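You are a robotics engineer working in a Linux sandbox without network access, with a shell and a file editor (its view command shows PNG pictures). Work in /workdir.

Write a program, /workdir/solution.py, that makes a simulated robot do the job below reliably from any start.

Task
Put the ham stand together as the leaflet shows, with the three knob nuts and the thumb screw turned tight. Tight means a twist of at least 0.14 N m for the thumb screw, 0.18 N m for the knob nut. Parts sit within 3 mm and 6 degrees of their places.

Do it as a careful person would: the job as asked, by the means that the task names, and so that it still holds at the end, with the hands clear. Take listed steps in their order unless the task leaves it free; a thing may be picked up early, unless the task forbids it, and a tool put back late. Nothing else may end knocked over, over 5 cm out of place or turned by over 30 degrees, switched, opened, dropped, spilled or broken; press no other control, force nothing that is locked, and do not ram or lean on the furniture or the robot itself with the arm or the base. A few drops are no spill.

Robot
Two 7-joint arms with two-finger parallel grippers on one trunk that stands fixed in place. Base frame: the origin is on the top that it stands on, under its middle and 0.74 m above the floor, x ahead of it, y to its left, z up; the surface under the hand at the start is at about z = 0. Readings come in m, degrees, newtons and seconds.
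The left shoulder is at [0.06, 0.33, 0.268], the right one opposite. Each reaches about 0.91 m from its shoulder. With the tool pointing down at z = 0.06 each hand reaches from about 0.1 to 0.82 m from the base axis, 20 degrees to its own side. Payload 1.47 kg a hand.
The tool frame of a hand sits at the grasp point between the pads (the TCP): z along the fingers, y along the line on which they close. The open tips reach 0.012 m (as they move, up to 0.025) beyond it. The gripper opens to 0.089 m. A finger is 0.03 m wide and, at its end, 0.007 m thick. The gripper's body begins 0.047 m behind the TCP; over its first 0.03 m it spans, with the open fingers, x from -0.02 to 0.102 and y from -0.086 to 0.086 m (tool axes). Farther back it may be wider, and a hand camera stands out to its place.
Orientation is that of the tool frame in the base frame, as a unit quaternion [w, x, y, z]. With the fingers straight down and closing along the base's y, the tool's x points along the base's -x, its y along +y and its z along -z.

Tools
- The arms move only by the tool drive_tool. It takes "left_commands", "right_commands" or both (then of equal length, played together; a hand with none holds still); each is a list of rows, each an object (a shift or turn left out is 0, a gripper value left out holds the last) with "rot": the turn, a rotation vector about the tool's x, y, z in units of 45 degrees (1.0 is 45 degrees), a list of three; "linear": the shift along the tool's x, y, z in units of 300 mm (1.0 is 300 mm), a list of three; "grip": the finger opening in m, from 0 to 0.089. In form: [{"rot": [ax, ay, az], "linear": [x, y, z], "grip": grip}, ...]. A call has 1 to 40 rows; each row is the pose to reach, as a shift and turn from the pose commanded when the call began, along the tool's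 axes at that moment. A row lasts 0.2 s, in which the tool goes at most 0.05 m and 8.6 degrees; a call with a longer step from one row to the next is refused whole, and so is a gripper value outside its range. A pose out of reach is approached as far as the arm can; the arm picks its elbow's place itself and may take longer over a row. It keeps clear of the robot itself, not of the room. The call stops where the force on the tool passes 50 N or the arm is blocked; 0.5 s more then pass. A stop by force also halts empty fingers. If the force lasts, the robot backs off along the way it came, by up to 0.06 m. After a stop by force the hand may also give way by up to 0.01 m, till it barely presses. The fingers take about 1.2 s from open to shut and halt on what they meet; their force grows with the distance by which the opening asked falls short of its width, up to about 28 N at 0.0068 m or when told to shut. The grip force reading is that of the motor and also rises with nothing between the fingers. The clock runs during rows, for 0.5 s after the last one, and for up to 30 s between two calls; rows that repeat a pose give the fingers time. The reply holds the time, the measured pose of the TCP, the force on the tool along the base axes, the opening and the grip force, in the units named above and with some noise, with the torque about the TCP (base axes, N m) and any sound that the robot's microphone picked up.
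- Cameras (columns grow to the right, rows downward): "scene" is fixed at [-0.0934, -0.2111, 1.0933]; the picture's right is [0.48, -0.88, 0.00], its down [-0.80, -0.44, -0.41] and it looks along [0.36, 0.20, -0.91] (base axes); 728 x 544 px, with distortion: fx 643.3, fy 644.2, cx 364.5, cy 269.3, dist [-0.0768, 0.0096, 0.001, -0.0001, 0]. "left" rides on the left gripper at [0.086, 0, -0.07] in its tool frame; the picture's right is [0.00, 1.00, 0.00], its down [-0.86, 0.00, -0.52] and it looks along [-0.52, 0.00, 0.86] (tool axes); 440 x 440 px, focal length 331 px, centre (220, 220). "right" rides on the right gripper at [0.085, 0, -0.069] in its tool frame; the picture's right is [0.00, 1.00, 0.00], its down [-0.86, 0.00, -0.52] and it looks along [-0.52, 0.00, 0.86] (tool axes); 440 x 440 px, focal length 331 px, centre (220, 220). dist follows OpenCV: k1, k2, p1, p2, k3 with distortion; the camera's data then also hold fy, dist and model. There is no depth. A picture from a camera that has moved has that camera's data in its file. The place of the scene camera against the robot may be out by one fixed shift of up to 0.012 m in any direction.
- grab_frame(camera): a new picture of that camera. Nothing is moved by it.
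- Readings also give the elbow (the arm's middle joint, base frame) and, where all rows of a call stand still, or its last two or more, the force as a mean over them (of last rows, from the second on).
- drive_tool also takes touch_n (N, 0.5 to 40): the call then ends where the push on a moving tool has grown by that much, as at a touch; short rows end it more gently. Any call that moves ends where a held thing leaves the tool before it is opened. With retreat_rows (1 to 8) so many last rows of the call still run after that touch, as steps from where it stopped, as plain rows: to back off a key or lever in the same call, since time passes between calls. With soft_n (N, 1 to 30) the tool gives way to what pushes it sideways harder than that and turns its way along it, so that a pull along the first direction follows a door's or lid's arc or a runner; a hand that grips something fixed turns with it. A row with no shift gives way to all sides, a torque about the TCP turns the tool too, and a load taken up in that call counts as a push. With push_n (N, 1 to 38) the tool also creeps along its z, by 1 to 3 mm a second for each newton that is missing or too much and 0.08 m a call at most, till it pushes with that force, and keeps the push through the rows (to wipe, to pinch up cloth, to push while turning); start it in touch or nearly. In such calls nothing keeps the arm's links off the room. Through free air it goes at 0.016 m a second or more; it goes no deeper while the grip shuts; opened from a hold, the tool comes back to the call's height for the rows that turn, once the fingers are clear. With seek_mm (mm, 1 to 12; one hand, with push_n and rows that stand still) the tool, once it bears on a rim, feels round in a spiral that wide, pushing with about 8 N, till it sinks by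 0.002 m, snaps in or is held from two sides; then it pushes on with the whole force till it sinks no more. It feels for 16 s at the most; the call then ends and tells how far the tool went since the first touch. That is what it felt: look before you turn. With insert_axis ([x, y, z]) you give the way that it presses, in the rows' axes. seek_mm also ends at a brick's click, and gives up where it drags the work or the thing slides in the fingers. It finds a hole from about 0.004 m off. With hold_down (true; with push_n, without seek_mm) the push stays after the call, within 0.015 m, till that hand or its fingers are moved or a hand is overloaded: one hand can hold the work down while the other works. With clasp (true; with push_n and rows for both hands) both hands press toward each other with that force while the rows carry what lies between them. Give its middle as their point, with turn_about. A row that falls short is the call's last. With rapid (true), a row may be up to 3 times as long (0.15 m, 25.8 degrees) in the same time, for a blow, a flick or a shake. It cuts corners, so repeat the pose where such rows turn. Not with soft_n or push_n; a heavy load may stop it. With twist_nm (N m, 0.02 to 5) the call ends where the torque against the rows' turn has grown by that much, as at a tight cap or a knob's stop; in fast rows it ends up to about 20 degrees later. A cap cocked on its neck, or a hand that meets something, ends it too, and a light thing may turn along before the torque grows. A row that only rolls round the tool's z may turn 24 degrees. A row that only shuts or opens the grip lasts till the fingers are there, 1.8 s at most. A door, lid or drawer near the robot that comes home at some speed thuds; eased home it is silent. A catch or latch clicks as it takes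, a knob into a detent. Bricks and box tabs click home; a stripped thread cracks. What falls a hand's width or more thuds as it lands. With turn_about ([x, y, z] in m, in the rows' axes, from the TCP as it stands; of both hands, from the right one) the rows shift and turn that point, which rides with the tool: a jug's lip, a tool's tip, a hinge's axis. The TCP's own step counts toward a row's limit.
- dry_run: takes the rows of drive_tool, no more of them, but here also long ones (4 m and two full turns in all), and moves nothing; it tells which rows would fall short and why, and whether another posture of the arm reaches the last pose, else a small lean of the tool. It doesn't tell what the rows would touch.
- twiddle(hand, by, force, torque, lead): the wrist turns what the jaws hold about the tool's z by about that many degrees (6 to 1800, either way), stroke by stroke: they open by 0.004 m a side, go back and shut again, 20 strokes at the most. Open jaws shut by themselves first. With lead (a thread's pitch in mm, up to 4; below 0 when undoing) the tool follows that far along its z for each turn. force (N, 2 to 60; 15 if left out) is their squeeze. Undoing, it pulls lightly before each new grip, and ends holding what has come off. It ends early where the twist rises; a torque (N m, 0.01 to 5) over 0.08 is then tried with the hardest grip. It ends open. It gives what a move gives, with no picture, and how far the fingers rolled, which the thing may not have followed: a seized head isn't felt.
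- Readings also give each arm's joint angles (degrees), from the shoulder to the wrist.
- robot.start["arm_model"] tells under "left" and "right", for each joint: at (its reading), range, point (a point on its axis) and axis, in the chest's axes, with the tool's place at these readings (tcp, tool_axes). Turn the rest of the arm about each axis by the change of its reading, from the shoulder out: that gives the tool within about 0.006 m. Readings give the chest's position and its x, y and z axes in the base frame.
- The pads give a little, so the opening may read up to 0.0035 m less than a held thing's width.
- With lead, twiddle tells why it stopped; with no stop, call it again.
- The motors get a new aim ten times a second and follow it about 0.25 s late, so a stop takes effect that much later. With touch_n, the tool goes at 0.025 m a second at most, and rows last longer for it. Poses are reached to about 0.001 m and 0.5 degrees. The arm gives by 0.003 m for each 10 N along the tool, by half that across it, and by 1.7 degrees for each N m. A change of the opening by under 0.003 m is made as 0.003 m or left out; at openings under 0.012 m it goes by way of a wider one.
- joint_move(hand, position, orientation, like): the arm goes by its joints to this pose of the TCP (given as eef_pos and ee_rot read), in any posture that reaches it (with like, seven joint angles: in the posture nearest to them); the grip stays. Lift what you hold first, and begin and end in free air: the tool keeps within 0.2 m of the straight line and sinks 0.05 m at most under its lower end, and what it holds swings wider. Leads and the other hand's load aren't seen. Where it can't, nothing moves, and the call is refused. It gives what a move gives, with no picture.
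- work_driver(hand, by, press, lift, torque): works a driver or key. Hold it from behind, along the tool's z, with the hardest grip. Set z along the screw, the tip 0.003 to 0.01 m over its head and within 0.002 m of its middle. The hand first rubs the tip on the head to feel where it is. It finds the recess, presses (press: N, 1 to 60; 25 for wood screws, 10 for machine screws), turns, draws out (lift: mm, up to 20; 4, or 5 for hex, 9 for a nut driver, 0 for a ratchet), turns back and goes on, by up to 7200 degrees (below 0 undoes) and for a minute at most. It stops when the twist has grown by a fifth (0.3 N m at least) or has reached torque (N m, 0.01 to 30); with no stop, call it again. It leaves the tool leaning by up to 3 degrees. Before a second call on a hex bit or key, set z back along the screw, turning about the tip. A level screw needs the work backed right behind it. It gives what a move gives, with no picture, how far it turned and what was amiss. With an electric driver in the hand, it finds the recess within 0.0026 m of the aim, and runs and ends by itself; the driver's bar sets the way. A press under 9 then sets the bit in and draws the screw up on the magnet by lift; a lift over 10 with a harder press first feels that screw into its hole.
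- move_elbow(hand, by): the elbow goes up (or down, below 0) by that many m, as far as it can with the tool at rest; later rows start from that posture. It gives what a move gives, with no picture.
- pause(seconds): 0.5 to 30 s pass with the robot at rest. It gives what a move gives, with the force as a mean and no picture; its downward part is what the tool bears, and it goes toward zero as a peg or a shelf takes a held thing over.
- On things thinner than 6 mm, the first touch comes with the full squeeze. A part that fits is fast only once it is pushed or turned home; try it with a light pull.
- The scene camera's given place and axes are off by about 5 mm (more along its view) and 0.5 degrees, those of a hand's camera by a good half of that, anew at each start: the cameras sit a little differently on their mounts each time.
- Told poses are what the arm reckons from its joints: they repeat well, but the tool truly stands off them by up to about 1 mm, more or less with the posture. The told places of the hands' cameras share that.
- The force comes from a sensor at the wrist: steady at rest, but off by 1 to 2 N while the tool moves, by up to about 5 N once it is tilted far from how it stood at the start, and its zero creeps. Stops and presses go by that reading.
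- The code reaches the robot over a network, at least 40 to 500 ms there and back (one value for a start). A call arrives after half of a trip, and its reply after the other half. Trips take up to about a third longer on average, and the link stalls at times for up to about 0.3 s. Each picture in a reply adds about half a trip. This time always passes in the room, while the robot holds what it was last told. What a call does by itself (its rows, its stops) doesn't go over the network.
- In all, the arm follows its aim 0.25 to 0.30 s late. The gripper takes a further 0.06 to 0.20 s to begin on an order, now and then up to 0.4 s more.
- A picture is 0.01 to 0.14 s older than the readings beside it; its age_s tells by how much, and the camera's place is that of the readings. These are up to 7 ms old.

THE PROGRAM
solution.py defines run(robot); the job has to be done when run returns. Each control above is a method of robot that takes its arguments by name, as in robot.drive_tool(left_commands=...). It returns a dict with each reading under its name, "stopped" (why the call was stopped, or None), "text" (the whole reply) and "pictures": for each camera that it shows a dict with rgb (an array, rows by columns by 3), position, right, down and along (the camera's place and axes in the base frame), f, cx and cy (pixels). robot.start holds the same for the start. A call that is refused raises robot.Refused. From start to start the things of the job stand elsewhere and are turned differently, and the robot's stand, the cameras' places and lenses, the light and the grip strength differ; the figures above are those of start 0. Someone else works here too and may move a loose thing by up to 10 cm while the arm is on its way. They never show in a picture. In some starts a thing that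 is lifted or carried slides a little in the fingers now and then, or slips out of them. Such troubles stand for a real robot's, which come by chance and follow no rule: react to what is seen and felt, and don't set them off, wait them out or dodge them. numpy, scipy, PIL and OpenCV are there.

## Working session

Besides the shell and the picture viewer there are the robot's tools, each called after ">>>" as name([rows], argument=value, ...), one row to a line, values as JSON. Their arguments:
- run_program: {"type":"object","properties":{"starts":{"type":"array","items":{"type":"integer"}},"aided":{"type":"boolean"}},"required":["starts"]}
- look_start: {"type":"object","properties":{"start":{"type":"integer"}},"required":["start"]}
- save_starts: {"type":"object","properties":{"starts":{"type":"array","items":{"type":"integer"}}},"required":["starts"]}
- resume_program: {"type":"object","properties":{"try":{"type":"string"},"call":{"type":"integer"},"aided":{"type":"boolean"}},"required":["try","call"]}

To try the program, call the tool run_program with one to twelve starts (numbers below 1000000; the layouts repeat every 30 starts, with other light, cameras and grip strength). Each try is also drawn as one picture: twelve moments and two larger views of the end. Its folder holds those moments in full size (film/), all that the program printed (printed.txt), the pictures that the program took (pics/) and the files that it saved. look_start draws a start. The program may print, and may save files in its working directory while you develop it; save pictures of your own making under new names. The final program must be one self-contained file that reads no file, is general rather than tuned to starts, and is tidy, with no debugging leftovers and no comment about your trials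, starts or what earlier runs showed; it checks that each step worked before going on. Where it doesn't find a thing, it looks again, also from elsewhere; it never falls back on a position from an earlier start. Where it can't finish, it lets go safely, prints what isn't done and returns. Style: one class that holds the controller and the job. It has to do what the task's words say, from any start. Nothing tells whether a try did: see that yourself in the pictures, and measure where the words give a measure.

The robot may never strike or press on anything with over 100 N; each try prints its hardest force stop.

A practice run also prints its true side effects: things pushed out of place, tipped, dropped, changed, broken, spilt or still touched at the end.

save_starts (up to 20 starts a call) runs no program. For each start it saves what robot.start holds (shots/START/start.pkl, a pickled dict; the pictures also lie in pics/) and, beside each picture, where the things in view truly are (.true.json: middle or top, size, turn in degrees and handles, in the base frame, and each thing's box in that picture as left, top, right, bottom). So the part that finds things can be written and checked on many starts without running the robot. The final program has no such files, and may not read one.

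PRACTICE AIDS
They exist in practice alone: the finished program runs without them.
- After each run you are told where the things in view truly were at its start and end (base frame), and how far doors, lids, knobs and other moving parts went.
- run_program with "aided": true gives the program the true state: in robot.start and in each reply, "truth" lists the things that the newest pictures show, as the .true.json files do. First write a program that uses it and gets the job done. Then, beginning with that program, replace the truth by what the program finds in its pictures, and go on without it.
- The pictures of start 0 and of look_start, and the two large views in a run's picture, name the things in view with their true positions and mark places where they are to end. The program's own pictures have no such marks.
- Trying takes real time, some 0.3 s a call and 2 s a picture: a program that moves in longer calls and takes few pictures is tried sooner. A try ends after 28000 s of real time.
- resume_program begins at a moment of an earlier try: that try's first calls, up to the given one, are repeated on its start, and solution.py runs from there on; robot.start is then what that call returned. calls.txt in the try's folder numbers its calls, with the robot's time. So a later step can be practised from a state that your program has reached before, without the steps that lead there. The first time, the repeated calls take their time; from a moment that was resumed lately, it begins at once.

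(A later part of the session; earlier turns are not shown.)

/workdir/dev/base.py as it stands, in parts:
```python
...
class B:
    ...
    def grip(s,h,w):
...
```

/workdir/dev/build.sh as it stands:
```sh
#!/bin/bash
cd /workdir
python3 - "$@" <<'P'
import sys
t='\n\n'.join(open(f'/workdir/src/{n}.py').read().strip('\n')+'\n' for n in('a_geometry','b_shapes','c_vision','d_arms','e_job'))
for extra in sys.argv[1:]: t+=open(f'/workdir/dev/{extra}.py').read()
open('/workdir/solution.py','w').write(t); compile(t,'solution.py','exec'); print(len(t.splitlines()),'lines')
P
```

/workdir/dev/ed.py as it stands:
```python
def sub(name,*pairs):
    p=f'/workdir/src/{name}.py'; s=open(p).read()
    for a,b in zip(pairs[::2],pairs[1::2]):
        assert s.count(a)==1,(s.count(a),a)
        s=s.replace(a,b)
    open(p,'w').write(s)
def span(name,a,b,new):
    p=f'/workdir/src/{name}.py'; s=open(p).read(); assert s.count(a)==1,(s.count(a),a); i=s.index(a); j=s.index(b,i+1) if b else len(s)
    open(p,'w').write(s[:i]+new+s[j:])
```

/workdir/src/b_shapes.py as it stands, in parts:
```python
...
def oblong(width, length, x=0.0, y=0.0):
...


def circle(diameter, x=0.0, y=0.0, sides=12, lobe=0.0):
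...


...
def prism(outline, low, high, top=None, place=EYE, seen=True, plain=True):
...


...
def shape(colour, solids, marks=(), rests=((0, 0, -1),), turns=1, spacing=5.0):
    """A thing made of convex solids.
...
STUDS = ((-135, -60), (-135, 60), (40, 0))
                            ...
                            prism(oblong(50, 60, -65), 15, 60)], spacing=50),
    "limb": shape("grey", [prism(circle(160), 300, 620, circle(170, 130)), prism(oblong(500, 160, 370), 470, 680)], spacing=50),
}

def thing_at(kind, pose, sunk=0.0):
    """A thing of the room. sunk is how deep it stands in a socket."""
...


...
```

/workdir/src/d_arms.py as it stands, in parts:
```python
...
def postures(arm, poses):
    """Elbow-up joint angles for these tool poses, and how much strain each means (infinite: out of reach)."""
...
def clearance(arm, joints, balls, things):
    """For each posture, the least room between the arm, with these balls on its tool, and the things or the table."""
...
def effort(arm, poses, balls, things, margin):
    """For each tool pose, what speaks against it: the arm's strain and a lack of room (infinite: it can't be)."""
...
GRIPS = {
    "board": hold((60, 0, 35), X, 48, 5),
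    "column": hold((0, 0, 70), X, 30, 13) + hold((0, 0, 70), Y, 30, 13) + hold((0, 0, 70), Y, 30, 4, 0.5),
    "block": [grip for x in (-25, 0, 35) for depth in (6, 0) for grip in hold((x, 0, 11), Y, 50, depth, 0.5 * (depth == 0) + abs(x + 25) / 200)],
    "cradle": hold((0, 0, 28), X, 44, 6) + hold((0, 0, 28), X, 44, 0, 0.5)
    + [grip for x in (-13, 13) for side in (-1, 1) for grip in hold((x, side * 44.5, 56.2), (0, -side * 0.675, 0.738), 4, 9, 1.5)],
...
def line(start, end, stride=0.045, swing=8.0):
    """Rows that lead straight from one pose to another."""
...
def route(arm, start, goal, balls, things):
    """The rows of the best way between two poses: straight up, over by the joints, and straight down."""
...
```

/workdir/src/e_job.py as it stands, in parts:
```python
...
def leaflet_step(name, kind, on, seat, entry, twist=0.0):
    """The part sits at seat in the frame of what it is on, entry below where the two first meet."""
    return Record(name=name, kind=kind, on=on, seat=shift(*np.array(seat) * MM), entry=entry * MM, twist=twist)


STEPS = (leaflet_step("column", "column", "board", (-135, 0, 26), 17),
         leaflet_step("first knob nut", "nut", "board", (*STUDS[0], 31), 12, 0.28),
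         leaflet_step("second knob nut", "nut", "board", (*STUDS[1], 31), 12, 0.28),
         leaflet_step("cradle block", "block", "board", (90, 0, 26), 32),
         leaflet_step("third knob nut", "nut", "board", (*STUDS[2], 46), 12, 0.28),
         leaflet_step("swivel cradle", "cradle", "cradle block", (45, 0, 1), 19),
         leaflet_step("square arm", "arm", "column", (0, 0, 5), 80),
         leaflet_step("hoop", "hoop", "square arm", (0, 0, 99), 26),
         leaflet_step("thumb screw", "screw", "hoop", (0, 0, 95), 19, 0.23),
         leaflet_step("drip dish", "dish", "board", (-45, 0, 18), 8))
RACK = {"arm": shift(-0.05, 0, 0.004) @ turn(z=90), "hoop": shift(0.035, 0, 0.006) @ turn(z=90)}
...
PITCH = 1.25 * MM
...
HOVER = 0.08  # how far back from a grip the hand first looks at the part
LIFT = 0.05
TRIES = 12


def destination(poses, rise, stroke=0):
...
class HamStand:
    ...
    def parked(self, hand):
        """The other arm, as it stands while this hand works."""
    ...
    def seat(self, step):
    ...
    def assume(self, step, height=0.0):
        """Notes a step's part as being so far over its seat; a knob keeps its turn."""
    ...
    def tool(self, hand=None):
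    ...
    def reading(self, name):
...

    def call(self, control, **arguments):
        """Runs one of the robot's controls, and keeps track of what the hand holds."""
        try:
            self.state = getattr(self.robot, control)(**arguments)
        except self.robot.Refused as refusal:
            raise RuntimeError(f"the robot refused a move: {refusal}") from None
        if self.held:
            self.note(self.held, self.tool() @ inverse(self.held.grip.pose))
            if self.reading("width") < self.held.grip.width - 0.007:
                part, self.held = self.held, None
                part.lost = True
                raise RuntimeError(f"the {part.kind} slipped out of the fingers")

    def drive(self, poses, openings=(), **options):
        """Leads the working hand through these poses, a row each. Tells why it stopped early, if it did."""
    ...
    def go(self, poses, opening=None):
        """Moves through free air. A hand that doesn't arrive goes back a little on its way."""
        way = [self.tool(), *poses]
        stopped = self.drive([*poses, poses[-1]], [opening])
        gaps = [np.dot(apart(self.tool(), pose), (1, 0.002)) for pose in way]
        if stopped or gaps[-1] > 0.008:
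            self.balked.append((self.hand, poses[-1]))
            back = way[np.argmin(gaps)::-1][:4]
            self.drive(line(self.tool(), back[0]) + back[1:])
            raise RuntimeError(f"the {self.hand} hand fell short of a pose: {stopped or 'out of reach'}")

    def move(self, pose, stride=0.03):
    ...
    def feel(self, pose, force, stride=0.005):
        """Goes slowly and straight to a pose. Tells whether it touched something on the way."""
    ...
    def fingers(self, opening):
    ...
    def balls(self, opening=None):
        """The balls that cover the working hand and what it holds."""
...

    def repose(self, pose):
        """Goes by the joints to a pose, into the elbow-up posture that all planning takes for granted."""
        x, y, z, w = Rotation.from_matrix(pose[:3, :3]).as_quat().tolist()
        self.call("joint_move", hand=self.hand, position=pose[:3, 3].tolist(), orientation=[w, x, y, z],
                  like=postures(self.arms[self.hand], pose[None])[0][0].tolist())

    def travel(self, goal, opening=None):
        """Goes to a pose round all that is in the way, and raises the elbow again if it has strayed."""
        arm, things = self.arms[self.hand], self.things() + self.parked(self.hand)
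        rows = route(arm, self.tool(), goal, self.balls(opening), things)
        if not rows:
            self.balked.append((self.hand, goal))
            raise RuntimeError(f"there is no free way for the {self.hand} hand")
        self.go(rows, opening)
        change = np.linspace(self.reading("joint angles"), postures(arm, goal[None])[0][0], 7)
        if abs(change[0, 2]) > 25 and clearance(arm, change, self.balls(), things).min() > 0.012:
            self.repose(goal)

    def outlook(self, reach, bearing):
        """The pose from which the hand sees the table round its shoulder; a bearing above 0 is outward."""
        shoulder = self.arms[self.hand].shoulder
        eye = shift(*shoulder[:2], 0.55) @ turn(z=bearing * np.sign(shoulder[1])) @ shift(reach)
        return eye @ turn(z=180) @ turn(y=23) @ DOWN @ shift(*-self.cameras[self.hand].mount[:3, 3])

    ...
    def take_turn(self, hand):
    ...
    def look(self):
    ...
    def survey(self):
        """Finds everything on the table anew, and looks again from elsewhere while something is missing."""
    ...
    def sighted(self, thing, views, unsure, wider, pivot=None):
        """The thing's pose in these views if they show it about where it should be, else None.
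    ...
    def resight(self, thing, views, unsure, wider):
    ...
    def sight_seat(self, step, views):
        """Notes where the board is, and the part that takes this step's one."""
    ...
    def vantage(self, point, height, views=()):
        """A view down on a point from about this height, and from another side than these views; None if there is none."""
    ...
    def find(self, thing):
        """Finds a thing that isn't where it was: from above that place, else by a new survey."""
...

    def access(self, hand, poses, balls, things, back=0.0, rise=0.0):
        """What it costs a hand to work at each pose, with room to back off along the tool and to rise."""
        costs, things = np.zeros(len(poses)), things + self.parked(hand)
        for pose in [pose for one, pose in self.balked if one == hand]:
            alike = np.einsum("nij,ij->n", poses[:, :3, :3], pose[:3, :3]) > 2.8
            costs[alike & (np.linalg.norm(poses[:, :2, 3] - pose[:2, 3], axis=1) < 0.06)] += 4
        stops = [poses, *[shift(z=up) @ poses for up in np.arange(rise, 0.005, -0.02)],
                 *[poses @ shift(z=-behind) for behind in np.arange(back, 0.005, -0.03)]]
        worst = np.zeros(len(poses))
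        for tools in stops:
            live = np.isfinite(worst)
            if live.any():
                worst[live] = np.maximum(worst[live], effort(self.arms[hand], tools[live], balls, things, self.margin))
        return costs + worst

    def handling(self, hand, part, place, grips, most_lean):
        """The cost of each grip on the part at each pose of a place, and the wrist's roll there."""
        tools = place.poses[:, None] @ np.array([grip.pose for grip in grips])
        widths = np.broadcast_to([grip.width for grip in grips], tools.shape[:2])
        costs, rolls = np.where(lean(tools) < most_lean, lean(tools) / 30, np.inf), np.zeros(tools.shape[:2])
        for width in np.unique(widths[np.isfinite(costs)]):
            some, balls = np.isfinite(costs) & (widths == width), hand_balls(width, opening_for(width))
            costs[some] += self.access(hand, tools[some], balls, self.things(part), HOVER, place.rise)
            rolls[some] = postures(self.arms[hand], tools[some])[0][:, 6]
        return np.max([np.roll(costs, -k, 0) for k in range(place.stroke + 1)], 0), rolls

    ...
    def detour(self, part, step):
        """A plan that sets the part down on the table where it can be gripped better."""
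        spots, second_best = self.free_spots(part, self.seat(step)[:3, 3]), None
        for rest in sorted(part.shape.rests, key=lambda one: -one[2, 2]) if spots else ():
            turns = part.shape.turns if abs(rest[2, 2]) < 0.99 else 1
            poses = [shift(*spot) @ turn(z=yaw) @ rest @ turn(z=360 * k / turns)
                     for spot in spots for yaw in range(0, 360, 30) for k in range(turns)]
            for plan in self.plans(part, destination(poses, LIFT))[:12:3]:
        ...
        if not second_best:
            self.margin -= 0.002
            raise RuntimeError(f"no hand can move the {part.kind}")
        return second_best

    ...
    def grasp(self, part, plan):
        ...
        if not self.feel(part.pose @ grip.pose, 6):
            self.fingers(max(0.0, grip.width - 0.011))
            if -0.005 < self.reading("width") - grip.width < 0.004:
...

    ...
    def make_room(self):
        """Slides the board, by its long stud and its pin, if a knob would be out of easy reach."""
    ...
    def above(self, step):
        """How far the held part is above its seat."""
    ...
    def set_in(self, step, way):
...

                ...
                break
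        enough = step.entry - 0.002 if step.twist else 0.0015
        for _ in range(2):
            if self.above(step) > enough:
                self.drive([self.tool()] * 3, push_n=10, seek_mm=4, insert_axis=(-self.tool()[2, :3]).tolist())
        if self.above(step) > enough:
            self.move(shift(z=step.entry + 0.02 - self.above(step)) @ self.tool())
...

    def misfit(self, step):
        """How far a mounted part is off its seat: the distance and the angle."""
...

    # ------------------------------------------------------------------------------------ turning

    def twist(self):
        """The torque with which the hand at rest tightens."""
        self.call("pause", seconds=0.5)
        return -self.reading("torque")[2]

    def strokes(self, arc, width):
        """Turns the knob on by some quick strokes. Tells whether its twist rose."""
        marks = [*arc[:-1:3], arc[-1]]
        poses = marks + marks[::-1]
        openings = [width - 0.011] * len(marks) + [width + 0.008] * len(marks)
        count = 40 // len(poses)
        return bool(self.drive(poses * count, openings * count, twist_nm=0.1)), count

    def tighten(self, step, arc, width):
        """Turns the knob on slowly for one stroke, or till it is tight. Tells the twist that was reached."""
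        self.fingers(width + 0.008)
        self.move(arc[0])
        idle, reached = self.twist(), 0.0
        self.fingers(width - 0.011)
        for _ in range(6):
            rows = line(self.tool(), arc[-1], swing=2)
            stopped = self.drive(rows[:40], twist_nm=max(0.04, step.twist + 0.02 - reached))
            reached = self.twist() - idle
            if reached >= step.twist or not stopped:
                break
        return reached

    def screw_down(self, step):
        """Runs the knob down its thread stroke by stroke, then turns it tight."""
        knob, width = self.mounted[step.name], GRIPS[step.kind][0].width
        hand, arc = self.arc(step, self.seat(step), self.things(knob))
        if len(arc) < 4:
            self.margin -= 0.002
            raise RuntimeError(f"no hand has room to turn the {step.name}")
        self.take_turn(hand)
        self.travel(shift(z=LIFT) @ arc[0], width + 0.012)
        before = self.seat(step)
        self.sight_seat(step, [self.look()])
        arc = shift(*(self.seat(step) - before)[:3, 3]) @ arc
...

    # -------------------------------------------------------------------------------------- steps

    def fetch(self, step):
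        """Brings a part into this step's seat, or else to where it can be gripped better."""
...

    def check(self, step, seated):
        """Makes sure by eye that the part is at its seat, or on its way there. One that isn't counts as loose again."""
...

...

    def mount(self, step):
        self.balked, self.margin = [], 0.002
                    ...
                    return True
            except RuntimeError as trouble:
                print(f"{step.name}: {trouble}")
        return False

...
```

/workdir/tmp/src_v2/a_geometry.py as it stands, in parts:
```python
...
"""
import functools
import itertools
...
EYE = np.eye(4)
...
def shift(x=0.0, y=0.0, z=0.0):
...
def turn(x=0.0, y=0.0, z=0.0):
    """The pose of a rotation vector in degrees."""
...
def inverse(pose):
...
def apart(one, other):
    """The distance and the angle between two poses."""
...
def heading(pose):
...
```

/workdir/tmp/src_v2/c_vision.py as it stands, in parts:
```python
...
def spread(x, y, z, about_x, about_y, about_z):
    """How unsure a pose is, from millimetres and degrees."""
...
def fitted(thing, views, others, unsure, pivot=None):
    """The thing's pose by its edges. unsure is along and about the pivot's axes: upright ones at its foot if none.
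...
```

```bash
cd /workdir && grep -E "^(204[5-9]|2050) " runs/014_start60/dbg.txt | cut -c1-330; grep -E "^(145[6-9]|146[0-2]) " runs/014_start68/dbg.txt | cut -c1-330;  grep -E "^(2[2-6]) " runs/014_start84/dbg.txt | cut -c1-330; grep -E "^(96[3-5]) " runs/014_start61/dbg.txt | cut -c1-330; grep -E "^(92[0-4]) " runs/014_start68/dbg.txt | cut -c1-330
```

```text
2045 3293s drive feel<set_in r 8 {'touch_n': 6} [293.3, 79.0, 55.1] y-5.8 F [0.0, 0.2, -0.6] T [-0.05, 0.01, 0.03] w 0.0562 28.2 j [17, 16, 128]  
2046 3294s drive feel<set_in r 8 {'touch_n': 6} [293.8, 79.7, 53.4] y-5.3 F [0.4, 0.3, 0.5] T [-0.1, 0.11, 0.04] w 0.0562 28.1 j [17, 16, 127] stopped in row 5 (right hand): the force on the tool changed by as much as was asked; the commanded pose now lies on the row's line, as far along as the tool got 
2047 3312s drive set_in r 3 {'push_n': 10, 'seek_mm': 4} [295.5, 72.2, 50.4] y-6.2 F [-0.44, -0.3, 6.9] T [0.08, 0.05, 0.53] w 0.0562 28.5 j [17, 16, 129]  {'the right tool went since the first touch': [0.0016, -0.0077, -0.003]}
2048 3313s drive fingers<release r 1  [295.3, 72.1, 50.2] y-6.1 F [0.08, 0.37, 0.07] T [-0.08, 0.0, 0.04] w 0.0671 0.1 j [17, 16, 129]  
2049 3315s drive move<release r 5  [294.5, 65.5, 125.3] y-7.1 F [0.0, 0.2, -0.1] T [-0.04, -0.01, 0.04] w 0.0671 0.1 j [7, 17, 127]  
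2050 3316s drive move<release r 4  [295.5, 71.9, 69.6] y-6.0 F [0.1, 0.4, 0.4] T [-0.09, 0.01, 0.04] w 0.0671 0.1 j [14, 16, 129]  
1456 3096s drive feel<set_in r 8 {'touch_n': 6} [288.6, 67.1, 57.3] y0.8 F [1.3, 0.4, 0.1] T [-0.06, 0.17, -0.03] w 0.0027 21.1 j [14, -1, 132]  {'stops so far': 1}
1457 3098s drive feel<set_in r 7 {'touch_n': 6} [289.0, 67.5, 56.0] y0.9 F [1.4, 0.1, 1.2] T [-0.07, 0.21, -0.04] w 0.0027 20.8 j [14, -1, 131] stopped in row 5 (right hand): the force on the tool changed by as much as was asked; the commanded pose now lies on the row's line, as far along as the tool got {'stops so far': 1}
1458 3106s drive set_in r 3 {'push_n': 10, 'seek_mm': 4} [289.1, 64.3, 55.5] y0.3 F [-0.1, 0.11, 7.95] T [-0.09, 0.13, -0.03] w 0.0027 20.8 j [13, 0, 133] stopped in row 3 (right hand): it sank and bears again, or is held from two sides {'the right tool went since the first touch': [-0.0002, -0.0032, -0.0004], 'stops so far': 1}
1459 3124s drive set_in r 3 {'push_n': 10, 'seek_mm': 4} [287.5, 60.0, 54.0] y0.8 F [0.79, 1.03, 7.63] T [-0.06, -0.1, -0.1] w 0.0027 21.1 j [12, 1, 136]  {'the right tool went since the first touch': [-0.0018, -0.0045, -0.0015], 'stops so far': 1}
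1460 3125s drive fingers<release r 1  [287.6, 60.0, 53.9] y0.8 F [1.22, 0.85, 0.55] T [-0.09, 0.16, -0.03] w 0.014 0.1 j [12, 1, 136]  {'stops so far': 1}
1461 3127s drive move<release r 5  [278.4, 55.0, 127.2] y1.3 F [1.3, 0.6, 0.7] T [-0.08, 0.15, -0.03] w 0.014 0.1 j [2, 2, 133]  {'stops so far': 1}
1462 3129s drive move<release r 4  [287.2, 59.3, 73.6] y0.8 F [1.4, 0.6, 1.3] T [-0.08, 0.18, -0.03] w 0.014 0.0 j [9, 2, 135]  {'stops so far': 1}
22 pic right
23 49s drive travel<grasp r 15  [277.5, 282.7, 272.1] y60.4 F [0.1, 0.1, -0.2] T [-0.01, 0.02, 0.01] w 0.0465 0.0 j [33, 10, 66]  {'right hand out of reach, approached as far as the arm can': 'row 12 (row 12: the arm would meet the other arm; short by 0.041 m and 2.0 degrees)'}
24 51s drive travel<grasp r 4  [283.9, 212.3, 359.2] y60.4 F [-0.1, -0.1, -0.3] T [0.02, 0.0, 0.01] w 0.0465 0.1 j [14, 10, 80]  
25 54s drive travel<grasp r 13  [257.6, 331.8, 160.9] y-29.3 F [0.2, 0.0, 0.1] T [0.01, 0.03, 0.01] w 0.0465 0.0 j [52, -4, 50]  
26 pic right
963 pic left
964 1821s drive travel<screw_down l 8  [245.0, -303.9, 132.7] y-6.9 F [-0.3, 1.5, -0.6] T [-0.22, -0.06, 0.0] w 0.0423 0.1 j [43, -3, 71]  {'left hand out of reach, approached as far as the arm can': 'row 7 (row 7: the arm would meet the other arm; short by 0.008 m and 8.0 degrees)'}
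965 1822s drive travel<screw_down l 4  [254.3, -298.2, 146.5] y10.4 F [0.1, 1.1, -0.8] T [-0.16, 0.01, 0.01] w 0.0423 0.0 j [41, -4, 72]  
920 1731s joint travel<park r 0  [155.5, -871.9, 349.7] y-80.2 F [0.8, 0.5, -0.2] T [-0.08, 0.08, -0.01] w 0.0432 0.0 j [15, -3, 78]  
921 1739s drive travel<grasp l 39  [215.7, -204.2, 204.4] y1.5 F [-2.6, -0.5, 0.5] T [0.08, -0.31, 0.0] w 0.0656 0.1 j [26, 51, 97] stopped in row 37 (left hand): the arm was blocked (arm near the other arm) {'left hand out of reach, approached as far as the arm can': 'row 36 (row 36: the arm would meet the other arm; short by 0
922 1740s drive travel<grasp l 4  [328.6, -160.5, 216.7] y8.0 F [-1.0, -0.7, 0.1] T [0.1, -0.17, -0.01] w 0.0656 0.1 j [24, 46, 96]  {'stops so far': 1}
923 1748s drive travel<grasp l 29  [158.9, -110.1, 480.1] y-158.7 F [-0.5, -0.3, -0.3] T [0.06, -0.11, -0.01] w 0.0656 0.1 j [15, 87, 70]  {'stops so far': 1}
924 1750s drive travel<grasp l 13  [154.4, -181.2, 230.5] y178.5 F [-0.8, -0.5, -0.2] T [0.09, -0.16, -0.02] w 0.0656 0.2 j [30, 77, 103]  {'left hand out of reach, approached as far as the arm can': 'row 10 (row 10: the arm would meet the other arm; short by 0.038 m and 0.0 degrees)', 'stops so far': 1}
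```

```bash
cd /workdir && cp -r src tmp/src_v3 && grep -h "misfit" runs/014*/dbg.txt | awk '{$1="";print}' | sort | awk '{k=$1" "$2; n[k]++; if(n[k]<=7) print}' | cut -c1-70 | paste - - - | column -t | cut -c1-200 | head -40
```

```text
bash: column: command not found
```

```bash
cd /workdir && grep -h "misfit" runs/014*/dbg.txt | awk '{$1="";print}' | sort | awk '{k=$1" "$2; n[k]++; if(n[k]<=7) print}' | cut -c1-70 | paste - - - | cut -c1-200 | head -40; grep -h "fit .* hoop  " runs/014*/dbg.txt | awk 'NR%3==0' | cut -c1-120 | tail -22
```

```text
 column [-0.7, 0.4, -0.3] 0.2	 column [0.1, 0.2, 0.1] 0.2	 column [0.1, 0.5, -0.6] 0.4
 column [0.2, 0.6, -0.1] 0.5	 column [1.0, 0.7, 0.1] 0.1	 cradle block [0.3, -0.2, 0.3] 0.2
 cradle block [0.5, 0.4, -0.0] 0.2	 cradle block [0.6, -0.1, -0.3] 0.1	 cradle block [0.8, 0.4, 0.5] 0.3
 cradle block [1.7, 0.7, 0.3] 0.3	 drip dish [-0.2, -0.4, 0.6] 0.5	 drip dish [-0.2, 0.5, 1.0] 0.3
 drip dish [-0.4, -0.0, 0.5] 0.4	 drip dish [0.2, 0.4, 1.5] 0.2	 drip dish [2.4, 1.1, 1.9] 0.9
 drip dish [5.7, -4.0, 1.6] 1.3	 first knob nut [-0.2, -0.3, 8.8] 0.2	 first knob nut [-0.2, 0.4, 0.8] 0.4
 first knob nut [-0.2, 0.6, 8.2] 0.3	 first knob nut [0.0, -0.0, 8.4] 0.1	 first knob nut [0.0, 0.5, 7.8] 0.2
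 first knob nut [0.1, 0.3, 8.3] 0.1	 first knob nut [0.4, -0.1, 8.3] 0.1	 hoop [-0.2, 0.1, 0.0] 0.1
 hoop [-0.3, 0.4, -0.1] 0.2	 hoop [-0.4, -0.3, 0.7] 0.3	 hoop [-0.4, 0.1, -0.2] 0.4
 hoop [0.2, 0.2, -0.1] 0.9	 second knob nut [-0.2, 0.1, 8.4] 0.1	 second knob nut [-0.3, 0.7, 8.4] 0.1
 second knob nut [-0.4, 0.8, 8.1] 0.1	 second knob nut [0.0, 0.6, 8.4] 0.2	 second knob nut [0.2, -0.0, 8.3] 0.0
 second knob nut [0.3, 0.6, 1.4] 0.4	 second knob nut [0.7, 1.6, 7.9] 0.5	 square arm [-0.1, -0.0, -0.0] 0.1
 square arm [-0.2, -0.3, -0.2] 0.4	 square arm [-0.5, -0.1, -0.1] 0.4	 square arm [0.1, 0.1, -0.8] 0.2
 square arm [0.2, 0.3, -0.2] 0.4	 swivel cradle [-0.3, 1.0, 1.1] 0.8	 swivel cradle [0.1, -0.2, 1.0] 0.8
 swivel cradle [0.4, -0.0, 0.8] 0.5	 swivel cradle [1.8, 0.9, -0.3] 0.8	 swivel cradle [7.9, 8.9, 1.2] 1.8
 third knob nut [-0.2, 0.3, 8.3] 0.1	 third knob nut [-0.4, -0.1, 7.6] 0.1	 third knob nut [0.1, -0.5, 1.1] 0.4
 third knob nut [0.4, -0.1, 8.6] 0.2	 third knob nut [0.4, 0.4, 7.8] 0.2	 third knob nut [1.0, 0.1, 8.0] 0.4
 thumb screw [0.1, -0.2, 10.7] 0.2	 thumb screw [0.4, 0.3, 12.0] 0.4	 thumb screw [0.5, 0.6, 12.1] 0.5
 thumb screw [1.2, 0.8, 11.9] 0.5	 thumb screw [1.3, 0.1, 12.8] 0.6	
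   fit 65 hoop  0.84/0.84 L336 [-0.0, 0.5, -0.2] 0.4d err [0.3, 0.0, -0.6] yaw-0 tilt 0/0
   fit 76 hoop  0.77/0.77 L676 [0.3, -0.1, -0.1] 7.6d err [0.5, 0.0, -0.2] yaw0 tilt 1/0
   fit 82 hoop  0.74/0.74 L645 [-0.1, -1.3, -0.0] 0.9d err [-0.7, 0.0, -0.7] yaw-0 tilt 0/0
   fit 77 hoop  0.92/0.92 L331 [-0.3, 0.3, -0.0] 0.0d err [0.2, 0.3, -0.1] yaw-0 tilt 0/0
   fit 90 hoop  0.90/0.89 L562 [-0.1, -0.3, 0.1] 0.3d err [0.3, -0.3, -0.0] yaw0 tilt 0/0
   fit 98 hoop  0.78/0.78 L598 [0.3, 0.3, -0.0] 2.4d err [0.3, 0.3, -0.6] yaw-0 tilt 0/0
   fit 104 hoop  0.78/0.78 L644 [-0.1, 0.8, 0.0] 8.2d err [-0.4, 0.1, -0.8] yaw-0 tilt 0/0
   fit 66 hoop  0.89/0.90 L434 [-0.2, 0.0, -0.0] 0.1d err [-0.2, 0.4, -0.2] yaw-0 tilt 0/0
   fit 81 hoop  0.81/0.81 L672 [0.1, 0.0, -0.0] 0.1d err [0.2, -0.4, -0.3] yaw-0 tilt 0/0
   fit 88 hoop  0.79/0.78 L652 [-0.0, 0.0, 0.0] 1.9d err [0.4, 0.1, -0.6] yaw0 tilt 0/0
   fit 94 hoop  0.77/0.76 L655 [-0.2, -0.0, -0.0] 1.7d err [0.3, 0.0, -0.7] yaw0 tilt 0/0
   fit 49 hoop  0.85/0.87 L329 [-0.4, 0.5, 0.7] 0.3d err [0.2, 0.3, 0.4] yaw-0 tilt 0/0
   fit 60 hoop  0.79/0.80 L656 [0.6, 0.4, -0.1] 5.9d err [-1.7, 1.9, 0.0] yaw1 tilt 0/0
   fit 66 hoop  0.78/0.78 L649 [0.2, 0.1, -0.1] 1.3d err [-2.2, 0.8, -0.5] yaw0 tilt 0/0
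   fit 80 hoop  0.92/0.92 L338 [-0.5, 0.8, 0.0] 0.1d err [-0.4, 0.5, -0.7] yaw-0 tilt 0/0
   fit 93 hoop  0.87/0.88 L590 [0.1, 0.1, 0.1] 0.6d err [0.2, -0.6, -0.0] yaw0 tilt 1/0
   fit 101 hoop  0.77/0.78 L679 [-0.7, 0.4, -0.1] 3.0d err [0.9, 0.2, -0.3] yaw0 tilt 0/0
   fit 107 hoop  0.79/0.79 L556 [0.5, 0.3, -0.0] 2.9d err [0.2, -0.0, -0.1] yaw0 tilt 1/0
```

```bash
cd /workdir && cat > tmp/edit1.py <<'E'
import sys; sys.path.insert(0,'/workdir/dev')
from ed import *
sub('b_shapes','''    "limb": shape("grey", [prism(circle(160), 300, 620, circle(170, 130)), prism(oblong(500, 160, 370), 470, 680)], spacing=50),
''','''    "limb": shape("grey", [prism(circle(290) * (0.5, 1), 195, 345), prism(circle(160), 300, 620, circle(170, 130)),
                           prism(oblong(500, 160, 370), 470, 680)], spacing=50),
''')
sub('e_job',
'''    """The part sits at seat in the frame of what it is on, entry below where the two first meet."""''',
'''    """The part sits at seat in the frame of what it is on, entry below where the two first meet. A knob has a least twist."""''',
'(*STUDS[0], 31), 12, 0.28)','(*STUDS[0], 31), 12, 0.2)',
'(*STUDS[1], 31), 12, 0.28)','(*STUDS[1], 31), 12, 0.2)',
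'(*STUDS[2], 46), 12, 0.28)','(*STUDS[2], 46), 12, 0.2)',
'(45, 0, 1), 19)','(45, 0, 2), 18)',
'(0, 0, 95), 19, 0.23)','(0, 0, 98), 16, 0.16)',
'(-45, 0, 18), 8)','(-45, 0, 20), 6)',
'TRIES = 12','TRIES = 10',
'gaps[-1] > 0.008','gaps[-1] > 0.012',
'''            self.margin -= 0.002
            raise RuntimeError(f"no hand can move the {part.kind}")
''','''            self.at_a_loss(f"no hand can move the {part.kind}")
''',
'''enough = step.entry - 0.002 if step.twist else 0.0015
        for _ in range(2):
            if self.above(step) > enough:
                self.drive([self.tool()] * 3, push_n=10, seek_mm=4, insert_axis=(-self.tool()[2, :3]).tolist())
''','''enough = step.entry - 0.003 if step.twist else min(0.0025, step.entry / 4)
        if self.above(step) > enough:
            self.drive([self.tool()] * 3, push_n=10, seek_mm=3, insert_axis=(-self.tool()[2, :3]).tolist())
''')
span('e_job','    def travel(self','    def outlook','''    def travel(self, goal, opening=None):
        """Goes to a pose round all that is in the way, and raises the elbow again wherever it has strayed."""
        arm, things = self.arms[self.hand], self.things() + self.parked(self.hand)
        self.balked.append((self.hand, goal))
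        rows = route(arm, self.tool(), goal, self.balls(opening), things)
        if not rows:
            raise RuntimeError(f"there is no free way for the {self.hand} hand")
        for leg in np.array_split(rows, math.ceil(len(rows) / 18)):
            self.go(leg, opening)
            change = np.linspace(self.reading("joint angles"), postures(arm, leg[-1:])[0][0], 7)
            if abs(change[0, 2]) > 25 and clearance(arm, change, self.balls(), things).min() > 0.012:
                self.repose(leg[-1])
        self.balked.pop()

''')
span('e_job','    def call(self','        if self.held:\n            self.note','''    def call(self, control, **arguments):
        """Runs one of the robot's controls, and keeps track of what the hand holds."""
        self.state = getattr(self.robot, control)(**arguments)
''')
span('e_job','    def repose(self','    def travel','''    def repose(self, pose):
        """Goes by the joints to a pose, into the elbow-up posture that all planning takes for granted, if the robot can."""
        x, y, z, w = Rotation.from_matrix(pose[:3, :3]).as_quat().tolist()
        with contextlib.suppress(self.robot.Refused):
            self.call("joint_move", hand=self.hand, position=pose[:3, 3].tolist(), orientation=[w, x, y, z],
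                      like=postures(self.arms[self.hand], pose[None])[0][0].tolist())

''')
sub('a_geometry','import functools','import contextlib\nimport functools')
span('e_job','    def access(self','    def handling','''    def at_a_loss(self, trouble):
        """Ends this go, and lets the next one plan with less caution."""
        self.balked, self.margin = [], max(self.margin - 0.002, -0.004)
        raise RuntimeError(trouble)

    def access(self, hand, poses, balls, things, back=0.0, rise=0.0):
        """What it costs a hand to work at each pose, with room to back off along the tool and to rise."""
        costs, things = np.zeros(len(poses)), things + self.parked(hand)
        stops = [poses, *[shift(z=up) @ poses for up in np.arange(rise, 0.005, -0.02)],
                 *[poses @ shift(z=-behind) for behind in np.arange(back, 0.005, -0.03)]]
        for tools in stops:
            for pose in [pose for one, pose in self.balked if one == hand]:
                alike = np.einsum("nij,ij->n", tools[:, :3, :3], pose[:3, :3]) > 2.5
                costs[alike & (np.linalg.norm(tools[:, :3, 3] - pose[:3, 3], axis=1) < 0.025)] = np.inf
            live = np.isfinite(costs)
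            if live.any():
                costs[live] = np.maximum(costs[live], effort(self.arms[hand], tools[live], balls, things, self.margin))
        return costs

''')
span('e_job','    def misfit(self','    # -------------------------------------------------------------------------------------- steps','''    # ------------------------------------------------------------------------------------ turning

    def strokes(self, arc, width):
        """Turns the knob on by quick strokes, most of a turn in all. Tells whether its twist rose."""
        marks = [*arc[:-1:3], arc[-1]]
        poses, openings = marks + marks[::-1], [width - SQUEEZE] * len(marks) + [width + 0.008] * len(marks)
        count = 40 // len(poses)
        return bool(self.drive(poses * count, openings * count, twist_nm=0.22))

    def tighten(self, step, arc, width):
        """Turns the knob on in small steps till it is well tight or the fingers slip. Tells whether it is tight."""
        self.fingers(width + 0.008)
        self.move(arc[0])
        idle, twists, most = self.reading("torque")[2], [0.0] * 3, 0.0
        self.fingers(width - SQUEEZE)
        for pose in line(arc[0], arc[-1], swing=2.5)[:24]:
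            self.drive([pose] * 2, base=...)
            twists.append(self.reading("torque")[2] - idle)
            twist = np.mean(twists[-3:])
            most = max(most, twist)
            if most > step.twist + 0.09 or (most > step.twist and twist < most - 0.06):
                break
        return most > step.twist

    def straighten(self, bearer):
        """Turns a part that the gripped screw has dragged along back to the middle of its play."""
        for _ in range(4):
            self.resight(bearer, [self.look()], spread(0.7, 0.7, 0.3, 0.5, 0.5, 3), spread(1.5, 1.5, 0.5, 1, 1, 9))
            off = heading(inverse(self.mounted["board"].pose) @ bearer.pose)
            if abs(off) < 2:
                return
            beyond = off - np.clip(off, -PLAY, PLAY)
            self.drive([self.tool() @ turn(z=roll) for roll in (*np.linspace(0, off + beyond, 8), off, off)])
        raise RuntimeError(f"the {bearer.kind} does not stand square")

    def screw_down(self, step):
        """Runs the knob down its thread stroke by stroke, then turns it tight."""
        knob, width = self.mounted[step.name], GRIPS[step.kind][0].width
        hand, arc = self.arc(step, self.seat(step), self.things(knob))
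        if len(arc) < 5:
            self.at_a_loss(f"no hand has room to turn the {step.name}")
        self.take_turn(hand)
        self.travel(shift(z=LIFT) @ arc[0], width + 0.012)
        before = self.seat(step)
        self.sight_seat(step, [self.look()])
        arc = shift(*(self.seat(step) - before)[:3, 3]) @ arc
        self.move(shift(z=step.entry + 0.016) @ arc[0])
        try:
            rounds = range(0 if self.feel(arc[0], 6) else math.ceil(1.3 * step.entry / PITCH), 0, -1)
            if not any((self.strokes(arc, width) or left == 1) and self.tighten(step, arc, width) for left in rounds):
                raise RuntimeError(f"the {step.name} does not get tight")
            self.assume(step)
            if step.on != "board":
                self.straighten(self.mounted[step.on])
        finally:
            self.fingers(width + 0.012)
            self.move(shift(z=LIFT) @ self.tool(), 0.02)

''')
sub('e_job','self.drive([pose] * 2, base=...)','self.drive([pose] * 2)',
'self.fingers(max(0.0, grip.width - 0.011))','self.fingers(max(0.0, grip.width - SQUEEZE))',
'LIFT = 0.05\n','LIFT = 0.05\nSQUEEZE = 0.011  # by how much the opening asked for falls short of a gripped width\nPLAY = 4.5  # degrees by which the square arm can turn in the column, either way\n')
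span('e_job','    def check(self','    def mount','''    def sits(self, step, views, slack):
        """Whether these views show the step's part square to its seat, and at most so far off it."""
        self.sight_seat(step, views)
        part = self.mounted[step.name]
        if step.twist:
            turned = [thing_at(part.kind, part.pose @ turn(z=yaw)) for yaw in range(0, 60, 12)]
            fits = [fitted(one, views, self.things(part), spread(0.5, 0.5, 1, 0.3, 0.3, 4)) for one in turned]
            part.pose = turned[np.argmax([fit.support for fit in fits])].pose
        pose = self.sighted(part, views, spread(0.7, 0.7, 1, 0.7, 0.7, 3), spread(3, 3, 5, 5, 5, 6))
        part.pose, part.lost = part.pose if pose is None else pose, pose is None
        off = inverse(self.seat(step)) @ part.pose
        distance, angle = apart(turn(z=heading(off)) if step.twist else EYE, off)
        return not part.lost and distance < slack and angle < 5

    def check(self, step, views, slack):
        """Looks from up to three sides till it is sure that the step's part sits right. Tells whether it does."""
        while not (views and self.sits(step, views, slack)):
            view = len(views) < 3 and self.vantage(self.seat(step)[:3, 3], 0.22, views)
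            if not view:
                return False
            views.append(view)
        return True

    def advance(self, step):
        """One go at a step, from however things stand. Tells whether the step is done."""
        if "board" not in self.mounted:
            self.survey()
        while lost := [thing for thing in [self.mounted["board"], *self.loose] if thing.lost]:
            self.find(lost[0])
        if not self.held and "cradle block" not in self.mounted:
            self.make_room()
        views = []
        if step.name not in self.mounted:
            self.fetch(step)
            if step.name not in self.mounted:
                return False
            views.append(self.look())
        if not self.check(step, views, step.entry + 0.002 if step.twist else 0.003):
            self.mounted[step.name].sunk = step.entry
            self.loose.append(self.mounted.pop(step.name))
            raise RuntimeError(f"the {step.name} does not sit right")
        if step.twist:
            self.screw_down(step)
            if not self.check(step, [self.look()], 0.003):
                raise RuntimeError(f"the {step.name} is tight but not down on its seat")
        return True

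''')
sub('e_job','''            except RuntimeError as trouble:
                print(f"{step.name}''','''            except (RuntimeError, self.robot.Refused) as trouble:
                print(f"{step.name}''','''        except RuntimeError as trouble:
            print(trouble)''','''        except (RuntimeError, self.robot.Refused) as trouble:
            print(trouble)''')
E
python3 tmp/edit1.py && dev/build.sh
```

```text
1554 lines
```

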